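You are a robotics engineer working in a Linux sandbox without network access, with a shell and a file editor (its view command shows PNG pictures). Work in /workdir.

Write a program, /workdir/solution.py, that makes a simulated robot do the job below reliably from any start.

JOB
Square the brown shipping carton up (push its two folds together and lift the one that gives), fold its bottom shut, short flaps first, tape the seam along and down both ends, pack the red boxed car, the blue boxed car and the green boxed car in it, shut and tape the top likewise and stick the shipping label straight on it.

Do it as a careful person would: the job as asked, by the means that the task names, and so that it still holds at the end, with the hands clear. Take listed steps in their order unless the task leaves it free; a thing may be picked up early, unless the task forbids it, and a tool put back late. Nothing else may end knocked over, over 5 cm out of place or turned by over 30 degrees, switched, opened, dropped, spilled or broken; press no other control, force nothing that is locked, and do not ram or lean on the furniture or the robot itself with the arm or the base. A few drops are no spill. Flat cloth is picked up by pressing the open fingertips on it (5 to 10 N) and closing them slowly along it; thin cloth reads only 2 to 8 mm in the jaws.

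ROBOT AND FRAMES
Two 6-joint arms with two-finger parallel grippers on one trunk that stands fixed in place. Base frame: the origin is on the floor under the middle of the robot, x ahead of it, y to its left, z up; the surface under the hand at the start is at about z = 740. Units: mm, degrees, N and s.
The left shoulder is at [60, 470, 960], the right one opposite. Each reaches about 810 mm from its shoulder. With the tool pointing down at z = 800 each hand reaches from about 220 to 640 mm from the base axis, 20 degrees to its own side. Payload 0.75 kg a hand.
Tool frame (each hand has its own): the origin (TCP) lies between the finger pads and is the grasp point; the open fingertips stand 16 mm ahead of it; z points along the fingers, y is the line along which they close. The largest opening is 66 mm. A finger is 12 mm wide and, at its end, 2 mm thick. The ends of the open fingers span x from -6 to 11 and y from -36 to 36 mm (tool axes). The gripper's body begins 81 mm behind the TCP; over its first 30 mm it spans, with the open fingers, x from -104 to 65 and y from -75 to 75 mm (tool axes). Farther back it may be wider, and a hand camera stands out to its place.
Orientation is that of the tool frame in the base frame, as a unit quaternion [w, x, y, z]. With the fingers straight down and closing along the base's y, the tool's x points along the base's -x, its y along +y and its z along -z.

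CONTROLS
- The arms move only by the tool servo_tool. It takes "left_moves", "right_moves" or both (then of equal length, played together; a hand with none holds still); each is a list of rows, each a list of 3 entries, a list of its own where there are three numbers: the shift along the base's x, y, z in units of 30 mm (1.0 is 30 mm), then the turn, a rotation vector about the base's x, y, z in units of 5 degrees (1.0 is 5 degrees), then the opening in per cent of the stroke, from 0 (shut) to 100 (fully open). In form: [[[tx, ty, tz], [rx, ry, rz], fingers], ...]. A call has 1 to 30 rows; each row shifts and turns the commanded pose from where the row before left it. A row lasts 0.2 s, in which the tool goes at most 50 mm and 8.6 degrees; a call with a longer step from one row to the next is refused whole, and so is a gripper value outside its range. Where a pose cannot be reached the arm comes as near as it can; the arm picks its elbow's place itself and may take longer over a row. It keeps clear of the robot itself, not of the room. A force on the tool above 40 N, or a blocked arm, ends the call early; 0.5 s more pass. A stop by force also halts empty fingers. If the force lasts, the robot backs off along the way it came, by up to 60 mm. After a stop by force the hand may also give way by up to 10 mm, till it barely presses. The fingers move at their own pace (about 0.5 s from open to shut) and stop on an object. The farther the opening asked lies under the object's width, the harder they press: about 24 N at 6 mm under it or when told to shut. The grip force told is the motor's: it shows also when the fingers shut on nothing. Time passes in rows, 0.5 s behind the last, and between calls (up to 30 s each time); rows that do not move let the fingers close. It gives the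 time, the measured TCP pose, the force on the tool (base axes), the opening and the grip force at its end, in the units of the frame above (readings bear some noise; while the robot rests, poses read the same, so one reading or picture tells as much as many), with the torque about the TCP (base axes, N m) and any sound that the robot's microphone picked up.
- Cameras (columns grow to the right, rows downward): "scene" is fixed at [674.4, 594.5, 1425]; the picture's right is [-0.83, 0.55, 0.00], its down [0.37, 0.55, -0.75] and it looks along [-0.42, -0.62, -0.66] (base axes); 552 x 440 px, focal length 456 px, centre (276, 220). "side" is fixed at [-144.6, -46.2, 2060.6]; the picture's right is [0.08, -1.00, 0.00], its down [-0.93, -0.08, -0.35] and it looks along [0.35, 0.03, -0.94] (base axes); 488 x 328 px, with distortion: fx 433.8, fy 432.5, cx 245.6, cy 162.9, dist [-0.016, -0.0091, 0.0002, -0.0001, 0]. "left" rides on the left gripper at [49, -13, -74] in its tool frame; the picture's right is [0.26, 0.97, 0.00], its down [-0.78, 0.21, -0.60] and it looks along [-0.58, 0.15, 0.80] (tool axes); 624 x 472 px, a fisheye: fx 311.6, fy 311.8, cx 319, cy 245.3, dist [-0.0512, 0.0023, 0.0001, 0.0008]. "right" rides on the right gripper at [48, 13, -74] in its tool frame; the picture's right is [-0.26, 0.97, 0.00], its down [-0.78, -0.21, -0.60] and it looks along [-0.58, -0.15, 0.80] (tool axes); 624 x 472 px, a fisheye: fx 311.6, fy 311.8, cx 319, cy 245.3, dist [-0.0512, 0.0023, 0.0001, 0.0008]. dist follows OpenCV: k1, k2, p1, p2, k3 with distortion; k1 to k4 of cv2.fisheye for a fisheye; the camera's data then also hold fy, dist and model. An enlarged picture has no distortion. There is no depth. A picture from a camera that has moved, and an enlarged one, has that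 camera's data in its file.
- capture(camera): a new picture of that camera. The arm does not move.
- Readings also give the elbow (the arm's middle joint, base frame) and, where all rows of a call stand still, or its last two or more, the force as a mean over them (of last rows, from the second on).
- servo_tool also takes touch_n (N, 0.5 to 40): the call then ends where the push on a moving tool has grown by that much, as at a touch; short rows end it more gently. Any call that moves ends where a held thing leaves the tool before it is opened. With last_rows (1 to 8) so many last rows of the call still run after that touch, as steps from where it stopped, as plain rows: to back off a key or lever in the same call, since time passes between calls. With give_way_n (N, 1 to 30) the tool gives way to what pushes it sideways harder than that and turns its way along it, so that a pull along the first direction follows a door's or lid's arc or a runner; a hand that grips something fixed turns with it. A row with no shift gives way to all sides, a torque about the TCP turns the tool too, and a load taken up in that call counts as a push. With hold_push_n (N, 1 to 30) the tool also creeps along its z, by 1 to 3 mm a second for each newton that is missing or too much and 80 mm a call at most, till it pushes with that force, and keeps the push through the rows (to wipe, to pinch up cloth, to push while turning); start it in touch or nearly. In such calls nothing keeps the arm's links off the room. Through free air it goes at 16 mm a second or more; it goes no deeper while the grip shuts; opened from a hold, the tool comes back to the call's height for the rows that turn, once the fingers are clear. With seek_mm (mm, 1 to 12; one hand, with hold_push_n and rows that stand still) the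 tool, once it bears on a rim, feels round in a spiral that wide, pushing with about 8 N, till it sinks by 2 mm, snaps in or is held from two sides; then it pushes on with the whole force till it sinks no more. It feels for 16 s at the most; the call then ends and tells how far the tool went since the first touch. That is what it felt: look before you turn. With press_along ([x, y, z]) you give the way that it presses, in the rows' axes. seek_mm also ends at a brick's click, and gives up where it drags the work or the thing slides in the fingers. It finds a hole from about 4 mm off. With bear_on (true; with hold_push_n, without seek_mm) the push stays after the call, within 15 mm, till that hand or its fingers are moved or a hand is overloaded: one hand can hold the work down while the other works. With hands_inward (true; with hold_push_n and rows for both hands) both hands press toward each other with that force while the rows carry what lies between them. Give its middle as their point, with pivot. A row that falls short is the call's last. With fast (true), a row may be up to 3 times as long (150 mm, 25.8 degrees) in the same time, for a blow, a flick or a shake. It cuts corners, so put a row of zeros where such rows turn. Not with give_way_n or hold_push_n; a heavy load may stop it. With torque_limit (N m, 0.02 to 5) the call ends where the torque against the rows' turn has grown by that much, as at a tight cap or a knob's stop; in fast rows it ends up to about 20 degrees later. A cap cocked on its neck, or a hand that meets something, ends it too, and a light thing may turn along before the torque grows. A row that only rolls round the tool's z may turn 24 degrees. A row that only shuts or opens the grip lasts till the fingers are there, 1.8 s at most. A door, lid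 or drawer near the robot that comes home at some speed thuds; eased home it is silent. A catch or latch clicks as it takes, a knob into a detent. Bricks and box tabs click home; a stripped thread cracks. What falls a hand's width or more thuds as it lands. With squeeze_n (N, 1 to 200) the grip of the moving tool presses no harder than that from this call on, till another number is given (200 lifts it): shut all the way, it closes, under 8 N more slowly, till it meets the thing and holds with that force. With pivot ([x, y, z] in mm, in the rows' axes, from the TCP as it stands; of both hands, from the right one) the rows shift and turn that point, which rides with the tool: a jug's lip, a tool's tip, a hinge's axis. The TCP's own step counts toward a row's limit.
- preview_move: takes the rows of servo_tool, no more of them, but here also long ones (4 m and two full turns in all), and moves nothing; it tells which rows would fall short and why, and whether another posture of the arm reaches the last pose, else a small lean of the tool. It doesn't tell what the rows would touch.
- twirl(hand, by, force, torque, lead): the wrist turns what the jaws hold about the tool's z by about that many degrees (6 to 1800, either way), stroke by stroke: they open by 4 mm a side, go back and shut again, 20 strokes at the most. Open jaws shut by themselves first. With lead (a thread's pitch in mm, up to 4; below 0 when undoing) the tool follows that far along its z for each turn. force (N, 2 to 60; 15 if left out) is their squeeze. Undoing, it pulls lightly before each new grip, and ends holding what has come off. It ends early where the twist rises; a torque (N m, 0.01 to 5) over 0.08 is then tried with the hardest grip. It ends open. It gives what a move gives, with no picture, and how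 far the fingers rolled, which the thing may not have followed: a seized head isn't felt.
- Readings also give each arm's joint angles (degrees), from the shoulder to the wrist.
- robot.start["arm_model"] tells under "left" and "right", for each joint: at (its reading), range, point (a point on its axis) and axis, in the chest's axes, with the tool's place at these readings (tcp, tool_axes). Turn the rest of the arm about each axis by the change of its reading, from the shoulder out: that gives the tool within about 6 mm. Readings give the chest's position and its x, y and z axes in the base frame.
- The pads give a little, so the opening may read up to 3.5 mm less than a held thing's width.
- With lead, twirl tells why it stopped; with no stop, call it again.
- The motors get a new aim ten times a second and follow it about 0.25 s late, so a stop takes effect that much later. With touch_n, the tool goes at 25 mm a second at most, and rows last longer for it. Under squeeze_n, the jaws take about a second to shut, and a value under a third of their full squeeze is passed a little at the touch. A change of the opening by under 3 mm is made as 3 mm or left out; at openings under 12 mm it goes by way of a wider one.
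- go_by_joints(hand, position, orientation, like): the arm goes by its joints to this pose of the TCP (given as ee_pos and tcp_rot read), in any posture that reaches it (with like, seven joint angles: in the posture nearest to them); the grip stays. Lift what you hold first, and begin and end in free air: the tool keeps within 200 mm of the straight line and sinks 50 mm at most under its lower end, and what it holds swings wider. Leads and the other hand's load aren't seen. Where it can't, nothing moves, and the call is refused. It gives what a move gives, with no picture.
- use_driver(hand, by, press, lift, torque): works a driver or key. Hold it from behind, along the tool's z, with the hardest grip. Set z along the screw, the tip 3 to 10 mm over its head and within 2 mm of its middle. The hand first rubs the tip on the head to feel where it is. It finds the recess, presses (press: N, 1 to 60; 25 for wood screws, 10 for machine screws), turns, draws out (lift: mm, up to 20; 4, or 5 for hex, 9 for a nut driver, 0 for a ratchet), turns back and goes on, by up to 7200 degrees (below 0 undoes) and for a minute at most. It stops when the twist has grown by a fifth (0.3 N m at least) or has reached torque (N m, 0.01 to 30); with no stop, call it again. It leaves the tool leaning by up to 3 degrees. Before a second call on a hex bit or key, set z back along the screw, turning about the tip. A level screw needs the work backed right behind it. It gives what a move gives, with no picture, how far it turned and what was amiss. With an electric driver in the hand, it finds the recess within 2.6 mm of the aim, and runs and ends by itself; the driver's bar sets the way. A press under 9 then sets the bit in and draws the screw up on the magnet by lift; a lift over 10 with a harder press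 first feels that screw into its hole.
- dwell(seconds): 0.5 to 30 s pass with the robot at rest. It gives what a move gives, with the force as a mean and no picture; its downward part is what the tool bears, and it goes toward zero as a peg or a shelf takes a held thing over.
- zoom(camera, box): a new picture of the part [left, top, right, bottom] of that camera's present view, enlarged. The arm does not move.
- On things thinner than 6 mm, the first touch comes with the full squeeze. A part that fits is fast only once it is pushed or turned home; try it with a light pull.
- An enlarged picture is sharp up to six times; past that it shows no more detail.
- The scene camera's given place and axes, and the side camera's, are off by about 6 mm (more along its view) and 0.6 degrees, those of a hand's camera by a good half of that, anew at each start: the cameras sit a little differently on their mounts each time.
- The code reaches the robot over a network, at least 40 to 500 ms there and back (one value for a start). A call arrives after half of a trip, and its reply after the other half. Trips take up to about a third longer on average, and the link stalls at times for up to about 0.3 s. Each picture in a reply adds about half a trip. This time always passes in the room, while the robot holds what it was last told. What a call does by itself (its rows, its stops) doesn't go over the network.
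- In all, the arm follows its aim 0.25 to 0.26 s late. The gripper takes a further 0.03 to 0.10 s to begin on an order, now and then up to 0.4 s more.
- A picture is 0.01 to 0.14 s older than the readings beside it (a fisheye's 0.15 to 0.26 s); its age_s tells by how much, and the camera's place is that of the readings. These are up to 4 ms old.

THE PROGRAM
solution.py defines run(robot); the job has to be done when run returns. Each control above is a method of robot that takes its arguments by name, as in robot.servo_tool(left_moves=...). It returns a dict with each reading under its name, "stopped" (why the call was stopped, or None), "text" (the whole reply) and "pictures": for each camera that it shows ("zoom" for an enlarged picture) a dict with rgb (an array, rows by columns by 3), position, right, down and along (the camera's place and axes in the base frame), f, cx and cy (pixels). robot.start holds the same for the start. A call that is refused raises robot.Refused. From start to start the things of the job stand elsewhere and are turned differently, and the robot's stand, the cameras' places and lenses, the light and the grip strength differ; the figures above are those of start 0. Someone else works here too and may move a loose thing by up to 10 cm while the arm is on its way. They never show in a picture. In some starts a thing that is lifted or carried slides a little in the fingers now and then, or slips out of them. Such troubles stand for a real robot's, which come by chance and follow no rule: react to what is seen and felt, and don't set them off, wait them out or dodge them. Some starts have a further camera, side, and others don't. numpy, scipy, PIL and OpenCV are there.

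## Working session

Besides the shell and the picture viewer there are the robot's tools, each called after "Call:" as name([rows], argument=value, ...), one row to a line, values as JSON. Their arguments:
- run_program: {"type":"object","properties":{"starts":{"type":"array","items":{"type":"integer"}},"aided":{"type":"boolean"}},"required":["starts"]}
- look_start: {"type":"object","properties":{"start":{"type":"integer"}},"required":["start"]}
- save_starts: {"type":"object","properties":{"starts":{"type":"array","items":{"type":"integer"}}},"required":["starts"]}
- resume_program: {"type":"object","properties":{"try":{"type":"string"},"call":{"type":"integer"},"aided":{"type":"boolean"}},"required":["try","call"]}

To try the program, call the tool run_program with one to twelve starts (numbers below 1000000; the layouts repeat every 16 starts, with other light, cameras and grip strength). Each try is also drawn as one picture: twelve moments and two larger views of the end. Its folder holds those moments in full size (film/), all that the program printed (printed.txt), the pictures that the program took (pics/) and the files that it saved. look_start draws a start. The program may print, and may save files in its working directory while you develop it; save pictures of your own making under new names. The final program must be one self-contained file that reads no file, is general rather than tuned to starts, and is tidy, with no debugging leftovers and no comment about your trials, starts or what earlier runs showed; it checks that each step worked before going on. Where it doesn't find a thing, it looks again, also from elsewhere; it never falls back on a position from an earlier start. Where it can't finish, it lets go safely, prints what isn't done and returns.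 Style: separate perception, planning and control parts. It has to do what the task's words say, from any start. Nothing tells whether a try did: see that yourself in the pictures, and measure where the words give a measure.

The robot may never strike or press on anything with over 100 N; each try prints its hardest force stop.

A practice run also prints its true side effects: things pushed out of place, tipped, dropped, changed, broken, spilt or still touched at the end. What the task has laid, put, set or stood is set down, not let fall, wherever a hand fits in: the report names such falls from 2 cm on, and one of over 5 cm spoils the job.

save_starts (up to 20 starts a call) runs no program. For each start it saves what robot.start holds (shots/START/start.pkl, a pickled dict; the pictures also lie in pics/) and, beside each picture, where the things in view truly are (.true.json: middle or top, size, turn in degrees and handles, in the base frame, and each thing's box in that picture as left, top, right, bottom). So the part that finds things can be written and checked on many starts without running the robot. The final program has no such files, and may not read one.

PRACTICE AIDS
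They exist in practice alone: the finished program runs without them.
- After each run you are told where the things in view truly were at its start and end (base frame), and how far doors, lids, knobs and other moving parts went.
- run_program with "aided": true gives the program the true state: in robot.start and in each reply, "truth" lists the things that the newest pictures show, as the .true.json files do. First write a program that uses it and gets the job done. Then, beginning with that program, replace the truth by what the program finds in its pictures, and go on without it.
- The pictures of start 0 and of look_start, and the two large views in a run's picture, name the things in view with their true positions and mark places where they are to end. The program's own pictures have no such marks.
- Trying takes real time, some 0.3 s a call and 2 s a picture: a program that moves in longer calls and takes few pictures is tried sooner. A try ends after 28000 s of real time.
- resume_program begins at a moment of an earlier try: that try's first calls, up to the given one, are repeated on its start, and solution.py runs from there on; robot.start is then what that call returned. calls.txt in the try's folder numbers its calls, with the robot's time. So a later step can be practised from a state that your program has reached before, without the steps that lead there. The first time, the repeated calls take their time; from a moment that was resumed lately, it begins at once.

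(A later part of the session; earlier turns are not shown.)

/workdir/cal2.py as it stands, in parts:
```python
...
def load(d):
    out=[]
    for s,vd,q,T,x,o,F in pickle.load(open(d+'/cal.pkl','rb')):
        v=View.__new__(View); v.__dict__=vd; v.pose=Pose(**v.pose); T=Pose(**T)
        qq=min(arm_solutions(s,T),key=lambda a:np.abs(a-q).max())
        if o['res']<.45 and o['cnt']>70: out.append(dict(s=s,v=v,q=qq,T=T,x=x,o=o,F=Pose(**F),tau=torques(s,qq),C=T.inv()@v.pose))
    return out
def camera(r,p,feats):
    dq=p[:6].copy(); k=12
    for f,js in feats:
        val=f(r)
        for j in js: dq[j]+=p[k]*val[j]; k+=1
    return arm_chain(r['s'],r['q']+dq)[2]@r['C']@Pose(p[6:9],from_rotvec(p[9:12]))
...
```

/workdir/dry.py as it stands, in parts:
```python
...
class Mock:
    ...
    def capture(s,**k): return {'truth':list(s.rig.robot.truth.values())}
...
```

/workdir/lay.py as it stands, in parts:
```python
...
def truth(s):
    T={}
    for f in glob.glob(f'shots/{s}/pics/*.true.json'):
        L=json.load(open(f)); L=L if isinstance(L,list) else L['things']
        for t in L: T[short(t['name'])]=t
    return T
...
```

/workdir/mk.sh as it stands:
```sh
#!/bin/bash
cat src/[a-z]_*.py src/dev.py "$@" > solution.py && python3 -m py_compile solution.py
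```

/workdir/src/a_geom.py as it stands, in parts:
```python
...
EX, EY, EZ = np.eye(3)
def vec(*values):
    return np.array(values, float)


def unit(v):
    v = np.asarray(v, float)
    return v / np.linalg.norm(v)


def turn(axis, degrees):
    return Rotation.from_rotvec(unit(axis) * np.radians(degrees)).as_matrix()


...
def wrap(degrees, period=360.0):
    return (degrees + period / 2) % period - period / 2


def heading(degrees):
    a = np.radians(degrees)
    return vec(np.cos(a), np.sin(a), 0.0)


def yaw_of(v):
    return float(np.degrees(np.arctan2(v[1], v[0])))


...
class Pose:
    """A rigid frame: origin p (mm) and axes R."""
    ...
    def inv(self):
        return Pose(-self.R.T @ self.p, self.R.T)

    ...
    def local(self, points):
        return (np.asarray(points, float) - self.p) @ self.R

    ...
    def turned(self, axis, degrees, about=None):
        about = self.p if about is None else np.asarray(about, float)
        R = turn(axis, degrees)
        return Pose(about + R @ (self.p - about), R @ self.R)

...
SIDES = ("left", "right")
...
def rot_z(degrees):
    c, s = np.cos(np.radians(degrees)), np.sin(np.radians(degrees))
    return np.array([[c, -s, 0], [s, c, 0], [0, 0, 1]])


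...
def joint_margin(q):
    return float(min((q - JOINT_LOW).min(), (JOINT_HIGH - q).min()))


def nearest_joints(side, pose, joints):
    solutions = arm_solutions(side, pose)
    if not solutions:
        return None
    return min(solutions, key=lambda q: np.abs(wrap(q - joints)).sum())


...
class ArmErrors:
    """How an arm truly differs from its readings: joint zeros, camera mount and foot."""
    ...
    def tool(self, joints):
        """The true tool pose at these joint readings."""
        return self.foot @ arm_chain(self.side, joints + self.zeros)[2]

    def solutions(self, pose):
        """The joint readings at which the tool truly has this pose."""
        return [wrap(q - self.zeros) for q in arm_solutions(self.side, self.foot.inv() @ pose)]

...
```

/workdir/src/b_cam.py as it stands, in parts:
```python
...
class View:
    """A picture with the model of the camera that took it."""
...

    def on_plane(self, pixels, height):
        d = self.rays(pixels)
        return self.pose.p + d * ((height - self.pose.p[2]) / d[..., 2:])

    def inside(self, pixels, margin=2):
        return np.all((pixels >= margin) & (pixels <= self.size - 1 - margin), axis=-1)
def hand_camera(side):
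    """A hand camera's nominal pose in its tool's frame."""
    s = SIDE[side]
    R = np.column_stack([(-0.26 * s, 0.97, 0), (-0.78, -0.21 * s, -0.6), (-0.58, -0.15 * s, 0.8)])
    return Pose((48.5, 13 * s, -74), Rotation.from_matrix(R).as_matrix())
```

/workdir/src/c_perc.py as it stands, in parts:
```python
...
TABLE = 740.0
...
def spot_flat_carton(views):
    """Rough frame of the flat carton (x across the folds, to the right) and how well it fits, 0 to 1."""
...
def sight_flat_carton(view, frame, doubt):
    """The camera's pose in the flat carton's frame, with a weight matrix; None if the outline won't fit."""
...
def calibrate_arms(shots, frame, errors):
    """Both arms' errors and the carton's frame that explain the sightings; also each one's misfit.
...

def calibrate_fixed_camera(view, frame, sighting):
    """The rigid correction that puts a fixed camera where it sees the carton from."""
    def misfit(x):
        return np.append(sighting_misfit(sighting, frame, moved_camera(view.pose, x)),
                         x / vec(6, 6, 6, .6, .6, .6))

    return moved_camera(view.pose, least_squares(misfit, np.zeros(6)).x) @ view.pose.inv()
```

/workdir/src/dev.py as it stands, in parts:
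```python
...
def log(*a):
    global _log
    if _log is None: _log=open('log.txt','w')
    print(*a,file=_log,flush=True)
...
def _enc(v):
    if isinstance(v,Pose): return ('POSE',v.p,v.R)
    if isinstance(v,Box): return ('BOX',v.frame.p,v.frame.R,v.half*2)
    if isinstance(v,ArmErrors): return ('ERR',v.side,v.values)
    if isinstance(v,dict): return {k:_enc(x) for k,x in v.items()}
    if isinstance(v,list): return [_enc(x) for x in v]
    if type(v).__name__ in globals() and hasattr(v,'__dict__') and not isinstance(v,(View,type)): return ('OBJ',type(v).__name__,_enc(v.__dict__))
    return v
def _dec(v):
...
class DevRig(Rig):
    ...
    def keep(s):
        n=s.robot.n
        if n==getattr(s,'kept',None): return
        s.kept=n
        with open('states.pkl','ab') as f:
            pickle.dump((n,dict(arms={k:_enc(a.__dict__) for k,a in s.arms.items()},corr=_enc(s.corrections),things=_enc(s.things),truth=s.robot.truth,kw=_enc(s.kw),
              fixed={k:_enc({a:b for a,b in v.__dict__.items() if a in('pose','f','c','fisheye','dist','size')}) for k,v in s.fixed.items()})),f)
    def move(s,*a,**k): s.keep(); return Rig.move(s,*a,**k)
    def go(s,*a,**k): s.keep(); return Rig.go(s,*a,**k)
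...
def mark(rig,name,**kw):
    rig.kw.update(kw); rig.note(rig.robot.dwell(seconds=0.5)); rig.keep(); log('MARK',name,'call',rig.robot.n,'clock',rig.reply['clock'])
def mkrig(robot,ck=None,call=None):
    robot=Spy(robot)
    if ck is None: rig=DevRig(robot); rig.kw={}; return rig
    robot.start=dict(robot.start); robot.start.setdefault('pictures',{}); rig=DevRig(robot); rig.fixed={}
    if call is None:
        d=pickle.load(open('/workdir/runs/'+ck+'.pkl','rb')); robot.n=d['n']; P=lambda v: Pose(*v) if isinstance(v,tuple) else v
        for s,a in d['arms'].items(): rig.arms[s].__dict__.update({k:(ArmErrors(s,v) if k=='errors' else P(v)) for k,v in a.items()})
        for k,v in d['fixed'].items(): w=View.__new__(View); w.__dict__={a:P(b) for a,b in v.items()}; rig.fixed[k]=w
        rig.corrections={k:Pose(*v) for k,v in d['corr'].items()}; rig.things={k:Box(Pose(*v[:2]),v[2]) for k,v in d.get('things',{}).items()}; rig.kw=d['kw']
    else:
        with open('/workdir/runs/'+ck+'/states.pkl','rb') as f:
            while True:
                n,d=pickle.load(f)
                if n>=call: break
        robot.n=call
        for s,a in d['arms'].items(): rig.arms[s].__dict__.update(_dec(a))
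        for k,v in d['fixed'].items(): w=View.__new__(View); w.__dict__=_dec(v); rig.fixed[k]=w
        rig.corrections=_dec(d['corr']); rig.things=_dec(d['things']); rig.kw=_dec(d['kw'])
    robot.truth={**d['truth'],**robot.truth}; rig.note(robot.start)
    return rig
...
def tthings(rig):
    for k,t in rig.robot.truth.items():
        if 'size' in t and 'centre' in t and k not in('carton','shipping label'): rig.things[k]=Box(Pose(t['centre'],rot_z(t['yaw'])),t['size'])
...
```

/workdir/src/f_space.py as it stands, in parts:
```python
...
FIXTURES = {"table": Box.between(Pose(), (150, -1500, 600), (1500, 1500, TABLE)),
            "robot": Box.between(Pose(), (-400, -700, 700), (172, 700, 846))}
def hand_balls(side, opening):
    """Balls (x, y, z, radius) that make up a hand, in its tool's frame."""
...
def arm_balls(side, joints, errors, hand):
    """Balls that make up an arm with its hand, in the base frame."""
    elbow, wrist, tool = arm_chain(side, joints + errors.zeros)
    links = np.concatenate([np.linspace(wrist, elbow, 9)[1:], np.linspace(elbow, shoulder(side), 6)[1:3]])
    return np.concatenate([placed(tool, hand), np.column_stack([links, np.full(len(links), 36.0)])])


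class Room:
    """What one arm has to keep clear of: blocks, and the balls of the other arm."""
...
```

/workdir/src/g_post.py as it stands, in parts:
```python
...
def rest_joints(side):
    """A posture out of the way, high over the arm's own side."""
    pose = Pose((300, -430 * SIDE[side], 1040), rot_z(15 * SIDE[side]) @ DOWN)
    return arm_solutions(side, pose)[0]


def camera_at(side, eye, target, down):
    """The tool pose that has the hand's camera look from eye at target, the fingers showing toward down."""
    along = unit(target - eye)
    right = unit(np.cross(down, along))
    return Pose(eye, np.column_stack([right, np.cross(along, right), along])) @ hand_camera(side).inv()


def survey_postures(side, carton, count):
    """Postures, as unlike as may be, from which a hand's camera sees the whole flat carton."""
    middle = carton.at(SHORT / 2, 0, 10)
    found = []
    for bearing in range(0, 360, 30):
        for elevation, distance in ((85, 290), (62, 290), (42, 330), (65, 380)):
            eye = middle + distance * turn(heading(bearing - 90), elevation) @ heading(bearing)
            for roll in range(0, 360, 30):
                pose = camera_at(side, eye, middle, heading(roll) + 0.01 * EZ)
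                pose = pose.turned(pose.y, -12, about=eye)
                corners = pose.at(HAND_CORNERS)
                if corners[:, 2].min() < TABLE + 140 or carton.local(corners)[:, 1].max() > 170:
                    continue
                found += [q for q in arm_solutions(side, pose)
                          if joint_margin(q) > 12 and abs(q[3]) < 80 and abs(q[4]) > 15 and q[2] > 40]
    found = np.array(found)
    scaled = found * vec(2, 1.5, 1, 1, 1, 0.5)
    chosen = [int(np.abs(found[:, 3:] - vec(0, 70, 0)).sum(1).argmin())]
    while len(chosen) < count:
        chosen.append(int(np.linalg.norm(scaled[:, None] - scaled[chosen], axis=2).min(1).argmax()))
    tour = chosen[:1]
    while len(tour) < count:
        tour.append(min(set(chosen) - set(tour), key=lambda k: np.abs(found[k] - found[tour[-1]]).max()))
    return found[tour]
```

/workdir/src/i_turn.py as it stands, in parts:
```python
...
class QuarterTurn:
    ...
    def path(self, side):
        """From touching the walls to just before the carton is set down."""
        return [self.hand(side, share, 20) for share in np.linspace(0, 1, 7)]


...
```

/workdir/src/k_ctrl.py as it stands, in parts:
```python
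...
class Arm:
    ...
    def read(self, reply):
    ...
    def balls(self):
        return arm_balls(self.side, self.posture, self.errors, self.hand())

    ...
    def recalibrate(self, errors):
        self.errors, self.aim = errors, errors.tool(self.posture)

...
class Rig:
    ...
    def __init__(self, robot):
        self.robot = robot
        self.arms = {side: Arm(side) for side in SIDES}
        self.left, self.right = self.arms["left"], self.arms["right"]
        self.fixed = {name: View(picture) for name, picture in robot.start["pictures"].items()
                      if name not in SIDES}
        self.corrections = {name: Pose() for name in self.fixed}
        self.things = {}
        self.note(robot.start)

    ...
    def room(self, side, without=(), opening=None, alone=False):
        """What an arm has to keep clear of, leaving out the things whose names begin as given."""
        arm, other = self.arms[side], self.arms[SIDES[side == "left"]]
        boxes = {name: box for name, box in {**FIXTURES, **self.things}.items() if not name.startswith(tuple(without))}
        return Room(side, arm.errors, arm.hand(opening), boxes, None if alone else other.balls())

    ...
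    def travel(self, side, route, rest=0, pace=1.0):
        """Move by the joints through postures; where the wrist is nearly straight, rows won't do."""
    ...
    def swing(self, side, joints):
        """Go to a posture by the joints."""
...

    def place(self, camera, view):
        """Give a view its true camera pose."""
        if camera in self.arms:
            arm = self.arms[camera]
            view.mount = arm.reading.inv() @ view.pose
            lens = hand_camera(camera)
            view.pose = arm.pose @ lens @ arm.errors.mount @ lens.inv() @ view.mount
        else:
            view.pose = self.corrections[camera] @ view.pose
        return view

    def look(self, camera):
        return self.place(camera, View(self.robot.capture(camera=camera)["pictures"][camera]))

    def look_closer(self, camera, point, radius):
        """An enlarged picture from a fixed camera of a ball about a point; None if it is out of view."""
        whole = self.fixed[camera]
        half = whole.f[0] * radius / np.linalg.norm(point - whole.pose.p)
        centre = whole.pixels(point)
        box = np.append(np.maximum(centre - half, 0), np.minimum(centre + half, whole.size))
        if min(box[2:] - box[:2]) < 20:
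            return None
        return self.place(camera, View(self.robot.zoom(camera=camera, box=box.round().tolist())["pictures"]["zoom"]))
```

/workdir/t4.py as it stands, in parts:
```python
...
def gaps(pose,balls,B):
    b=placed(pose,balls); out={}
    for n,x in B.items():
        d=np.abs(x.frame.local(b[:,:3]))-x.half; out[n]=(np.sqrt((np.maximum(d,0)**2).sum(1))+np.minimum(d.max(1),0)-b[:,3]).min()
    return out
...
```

View /workdir/m.png

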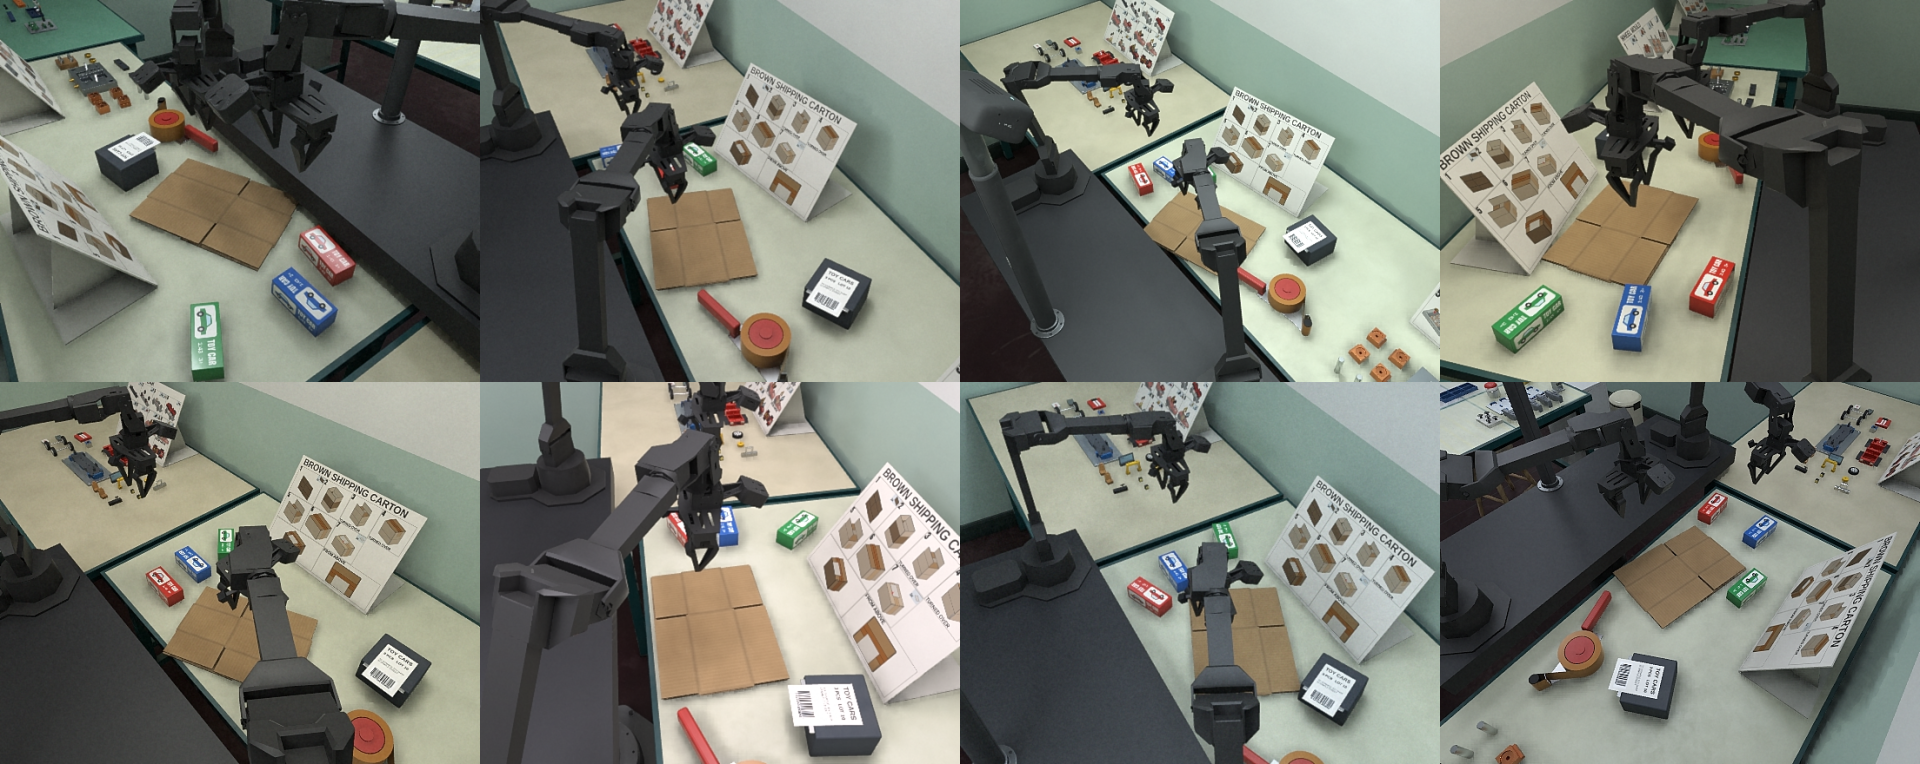

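```bash
cd /workdir; df -h . | tail -1; du -sh runs; python3 - <<'EOF'
import re
s=open('src/c_perc.py').read()
i=s.index('def calibrate_fixed_camera'); s=s[:i].rstrip()+'\n'
open('src/c_perc.py','w').write(s)
s=open('src/k_ctrl.py').read()
i=s.index('    def place(self, camera, view):')
s=s[:i]+'''    def look(self, camera):
        """A new picture, with the camera's true pose and with what the robot itself hides of it."""
        view = View(self.robot.capture(camera=camera)["pictures"][camera])
        view.camera = camera
        if camera in self.arms:
            arm = self.arms[camera]
            view.joints = nearest_joints(camera, arm.reading, arm.joints)
            view.mount = arm.reading.inv() @ view.pose
            view.pose = arm.errors.camera(view)
        view.hide(np.concatenate([arm_balls(side, arm.joints, arm.errors, hand_balls(side, arm.opening))
                                  for side, arm in self.arms.items()]))
        return view
'''
s=s.replace('''        self.fixed = {name: View(picture) for name, picture in robot.start["pictures"].items()
                      if name not in SIDES}
        self.corrections = {name: Pose() for name in self.fixed}
''','''        self.cameras = list(robot.start["pictures"])
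''')
open('src/k_ctrl.py','w').write(s)
s=open('src/a_geom.py').read()
s=s.replace('''    def solutions(self, pose):
        """The joint readings''','''    def camera(self, view):
        """The true pose of the hand's camera when it took a picture."""
        return self.tool(view.joints) @ view.mount @ self.mount

    def solutions(self, pose):
        """The joint readings''')
open('src/a_geom.py','w').write(s)
s=open('src/b_cam.py').read()
s=s.replace('''    def on_plane(self, pixels, height):
        d = self.rays(pixels)
        return self.pose.p + d * ((height - self.pose.p[2]) / d[..., 2:])

''','''    def hide(self, balls):
        """Note which pixels lie behind these balls (x, y, z, radius), or outside a fisheye's circle."""
        step = 4
        grid = np.stack(np.meshgrid(*[np.arange(step / 2, n, step) - 0.5 for n in self.size]), -1)
        rays, offsets = self.rays(grid), balls[:, :3] - self.pose.p
        distance = np.linalg.norm(offsets, axis=1)
        apart = distance > 1.5 * balls[:, 3]
        edge = np.sqrt(np.maximum(distance ** 2 - (1.15 * balls[:, 3] + 1.5) ** 2, 0))
        hidden = (rays @ offsets[apart].T > edge[apart]).any(-1)
        if self.fisheye:
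            hidden |= np.linalg.norm(grid - self.c, axis=-1) > 0.5 * self.size[0]
        self.hidden = cv2.resize(hidden.astype(np.float32), self.rgb.shape[1::-1]) > 0.25

''')
open('src/b_cam.py','w').write(s)
s=open('src/g_post.py').read()
s=s.replace('''def camera_at(side, eye, target, down):
    """The tool pose that has the hand's camera look from eye at target, the fingers showing toward down."""
    along = unit(target - eye)
    right = unit(np.cross(down, along))
    return Pose(eye, np.column_stack([right, np.cross(along, right), along])) @ hand_camera(side).inv()
''','''def looking_poses(side, target, elevation, distance, bearing, above=12.0):
    """Tool poses, rolled all round, whose camera sees a target from one direction, above the picture's middle."""
    eye = target + distance * turn(heading(bearing - 90), elevation) @ heading(bearing)
    along = unit(target - eye)
    for roll in range(0, 360, 30):
        right = unit(np.cross(heading(roll) + 0.01 * EZ, along))
        pose = Pose(eye, np.column_stack([right, np.cross(along, right), along])) @ hand_camera(side).inv()
        yield pose.turned(pose.y, -above, about=eye)


def view_posture(room, present, target, distance, elevation=60.0, bearing=None, unlike=()):
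    """A posture near the present one that sees a target about as asked, and not from the bearings in unlike."""
    found = []
    for rise, stretch in ((0, 1.0), (-12, 1.0), (15, 1.0), (0, 1.25), (-20, 1.25), (20, 1.25)):
        for direction in range(0, 360, 20):
            cost = 2 * abs(rise) + 150 * (stretch - 1) + sum(4 * max(0, 60 - abs(wrap(direction - b))) for b in unlike)
            cost += 0 if bearing is None else 3 * abs(wrap(direction - bearing))
            for pose in looking_poses(room.side, target, elevation + rise, distance * stretch, direction, 18.0):
                found += [(cost + np.abs(q - present) @ vec(.5, .5, .5, .5, .3, .3) + 100 * (q[4] * present[4] < 0), q)
                          for q in room.errors.solutions(pose)
                          if joint_margin(q) > 10 and abs(q[3]) < 110 and q[4] > 15 and q[2] > 40]
    return next((q for _, q in sorted(found, key=lambda pair: pair[0]) if room.gaps(q).min() > 30), None)
''')
i=s.index('            eye = middle + distance'); j=s.index('                corners = pose.at')
s=s[:i]+'            for pose in looking_poses(side, middle, elevation, distance, bearing):\n'+s[j:]
s=s.replace('''                if corners[:, 2].min() < TABLE + 140 or carton.local(corners)[:, 1].max() > 170:
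''','''                if (corners[:, 2].min() < TABLE + 140 or carton.local(corners)[:, 1].max() > 170
                        or corners[:, 0].max() > max(580, middle[0] + 150)):
''')
open('src/g_post.py','w').write(s)
s=open('src/dev.py').read()
s=s.replace("corr=_enc(s.corrections),","").replace(""",
              fixed={k:_enc({a:b for a,b in v.__dict__.items() if a in('pose','f','c','fisheye','dist','size')}) for k,v in s.fixed.items()})),f)""",")),f)")
s=s.replace("; rig.fixed={}\n","\n").replace("        for k,v in d['fixed'].items(): w=View.__new__(View); w.__dict__=_dec(v); rig.fixed[k]=w\n        rig.corrections=_dec(d['corr']); rig.things","        rig.things")
i=s.index("    if call is None:\n"); j=s.index("    else:\n        with open('/workdir/runs/'+ck+'/states.pkl'")
s=s[:i]+"    if True:\n"+s[j+len("    else:\n"):]
s+='''
def dump_view(v,name,**extra):
    d=_enc({k:x for k,x in v.__dict__.items() if k in('pose','f','c','fisheye','dist','size','camera','joints','mount')}); d['png']=cv2.imencode('.png',v.rgb)[1]; d['hid']=np.packbits(v.hidden); d['extra']=_enc(extra)
    pickle.dump(d,open(name+'.view','wb'))
def read_view(path):
    d=pickle.load(open(path,'rb')); v=View.__new__(View); v.rgb=cv2.imdecode(d.pop('png'),1); h=d.pop('hid'); v.hidden=np.unpackbits(h)[:v.rgb.shape[0]*v.rgb.shape[1]].reshape(v.rgb.shape[:2])>0
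    v.__dict__.update(_dec(d)); v.name=os.path.basename(path)[:-5]; return v
import os
'''
open('src/dev.py','w').write(s)
EOF
cat > src/p_job.py <<'EOF'


# ---------------------------------------------------------------- the job

def survey(rig):
    """Find the flat carton and use it to calibrate both arms."""
    for side in SIDES:
        rig.swing(side, rest_joints(side))
    views = [rig.look(name) for name in rig.cameras]
    carton, score = spot_flat_carton(views + [View(picture) for picture in rig.robot.start["pictures"].values()])
    log('spot', carton.p, yaw_of(carton.x), score)
    errors, shots = {side: ArmErrors(side) for side in SIDES}, []
    for side in SIDES:
        arm, known = rig.arms[side], 0
        for joints in survey_postures(side, carton, 9):
            rig.travel(side, joints, rest=2)
            views.append(rig.look(side))
            view = views[-1]
            sighting = sight_flat_carton(view, carton, 45 if known < 3 else 25)
            if sighting:
                shots.append((side, view.joints, view.mount, sighting))
                known += 1
                if known <= 3:
                    carton, errors, _ = calibrate_arms(shots, carton, errors)
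                    arm.recalibrate(errors[side])
        log(side, known)
        rig.travel(side, rest_joints(side), rest=2)
    carton, errors, misfits = calibrate_arms(shots, carton, errors)
    log(misfits, carton.p, yaw_of(carton.x))
    for side in SIDES:
        rig.arms[side].recalibrate(errors[side])
    for view in views:
        if view.camera in SIDES:
            view.pose = errors[view.camera].camera(view)
    return carton, views
EOF
cat > exp/c1.py <<'EOF'
def run(robot):
    rig=mkrig(robot); C,views=survey(rig); T=rig.robot.truth
    for k,v in enumerate(views): dump_view(v,f'a{k:02d}{v.camera}')
    for c in rig.cameras: dump_view(rig.look(c),'b'+c)
    tthings(rig); mark(rig,'surveyed',C=C); t=T.get('carton'); t and log('true',t['centre'],t['yaw'],C.local(t['centre']))
    for side,names in (('left',('red boxed car','blue boxed car','green boxed car')),('right',('red tape gun','shipping label'))):
        a=rig.arms[side]
        for n in names:
            try:
                rig.robot.capture(camera='side') if n not in T and 'side' in rig.cameras else None
                q=view_posture(rig.room(side),a.posture,vec(*T[n]['centre']),200 if 'gun' not in n else 280,65)
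                rig.go(side,q,rest=2); dump_view(rig.look(side),'c'+n.split()[0 if 'car' in n else -1]); tthings(rig)
            except Exception as e: log('fail',n,repr(e))
        rig.go(side,rest_joints(side),rest=2)
    pickle.dump(dict(T=dict(T),C=_enc(C),err={k:a.errors.values for k,a in rig.arms.items()}),open('layout.pkl','wb')); log(sorted(k for k in T if 'flap' not in k and 'wall' not in k)); mark(rig,'end')
EOF
./mk.sh exp/c1.py; python3 - <<'EOF'
from lay import *
import time
for s in range(16):
    T=truth(s); t=T.get('carton') or T['inside'];P=Pose(t['centre'][:2]+[740],rot_z(t['yaw'])) if 'centre' in t else Pose(t['top'][:2]+[740],rot_z(t['yaw']))@Pose((0,47,0))
    if s%5==2: print(s,[survey_postures(k,P,9).shape for k in SIDES])
t0=time.time(); room=Room('left',ArmErrors('left'),hand_balls('left',66),FIXTURES); print(view_posture(room,rest_joints('left'),vec(660,250,760),200,65),time.time()-t0)
st_=pickle.load(open('shots/0/start.pkl','rb')); ims=[]
B=np.concatenate([arm_balls(k,np.array(st_[k+'_joint angles'])[[0,1,3,4,5,6]],ArmErrors(k),hand_balls(k,66)) for k in SIDES])
for c,p in st_['pictures'].items():
    v=View(p); t0=time.time(); v.hide(B); print(time.time()-t0); im=v.rgb.copy(); im[v.hidden,0]=160; ims.append(im)
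grid(ims,4,w=400)
EOF
```

```text
/dev/vda        252G  2.3G   79G   3% /
818M	runs
2 [(9, 6), (9, 6)]
7 [(9, 6), (9, 6)]
12 [(9, 6), (9, 6)]
[12.3 48.5 53.2 22.  65.9 20.4] 0.573073148727417
0.13122057914733887
0.06134629249572754
0.018889665603637695
0.007236480712890625
```

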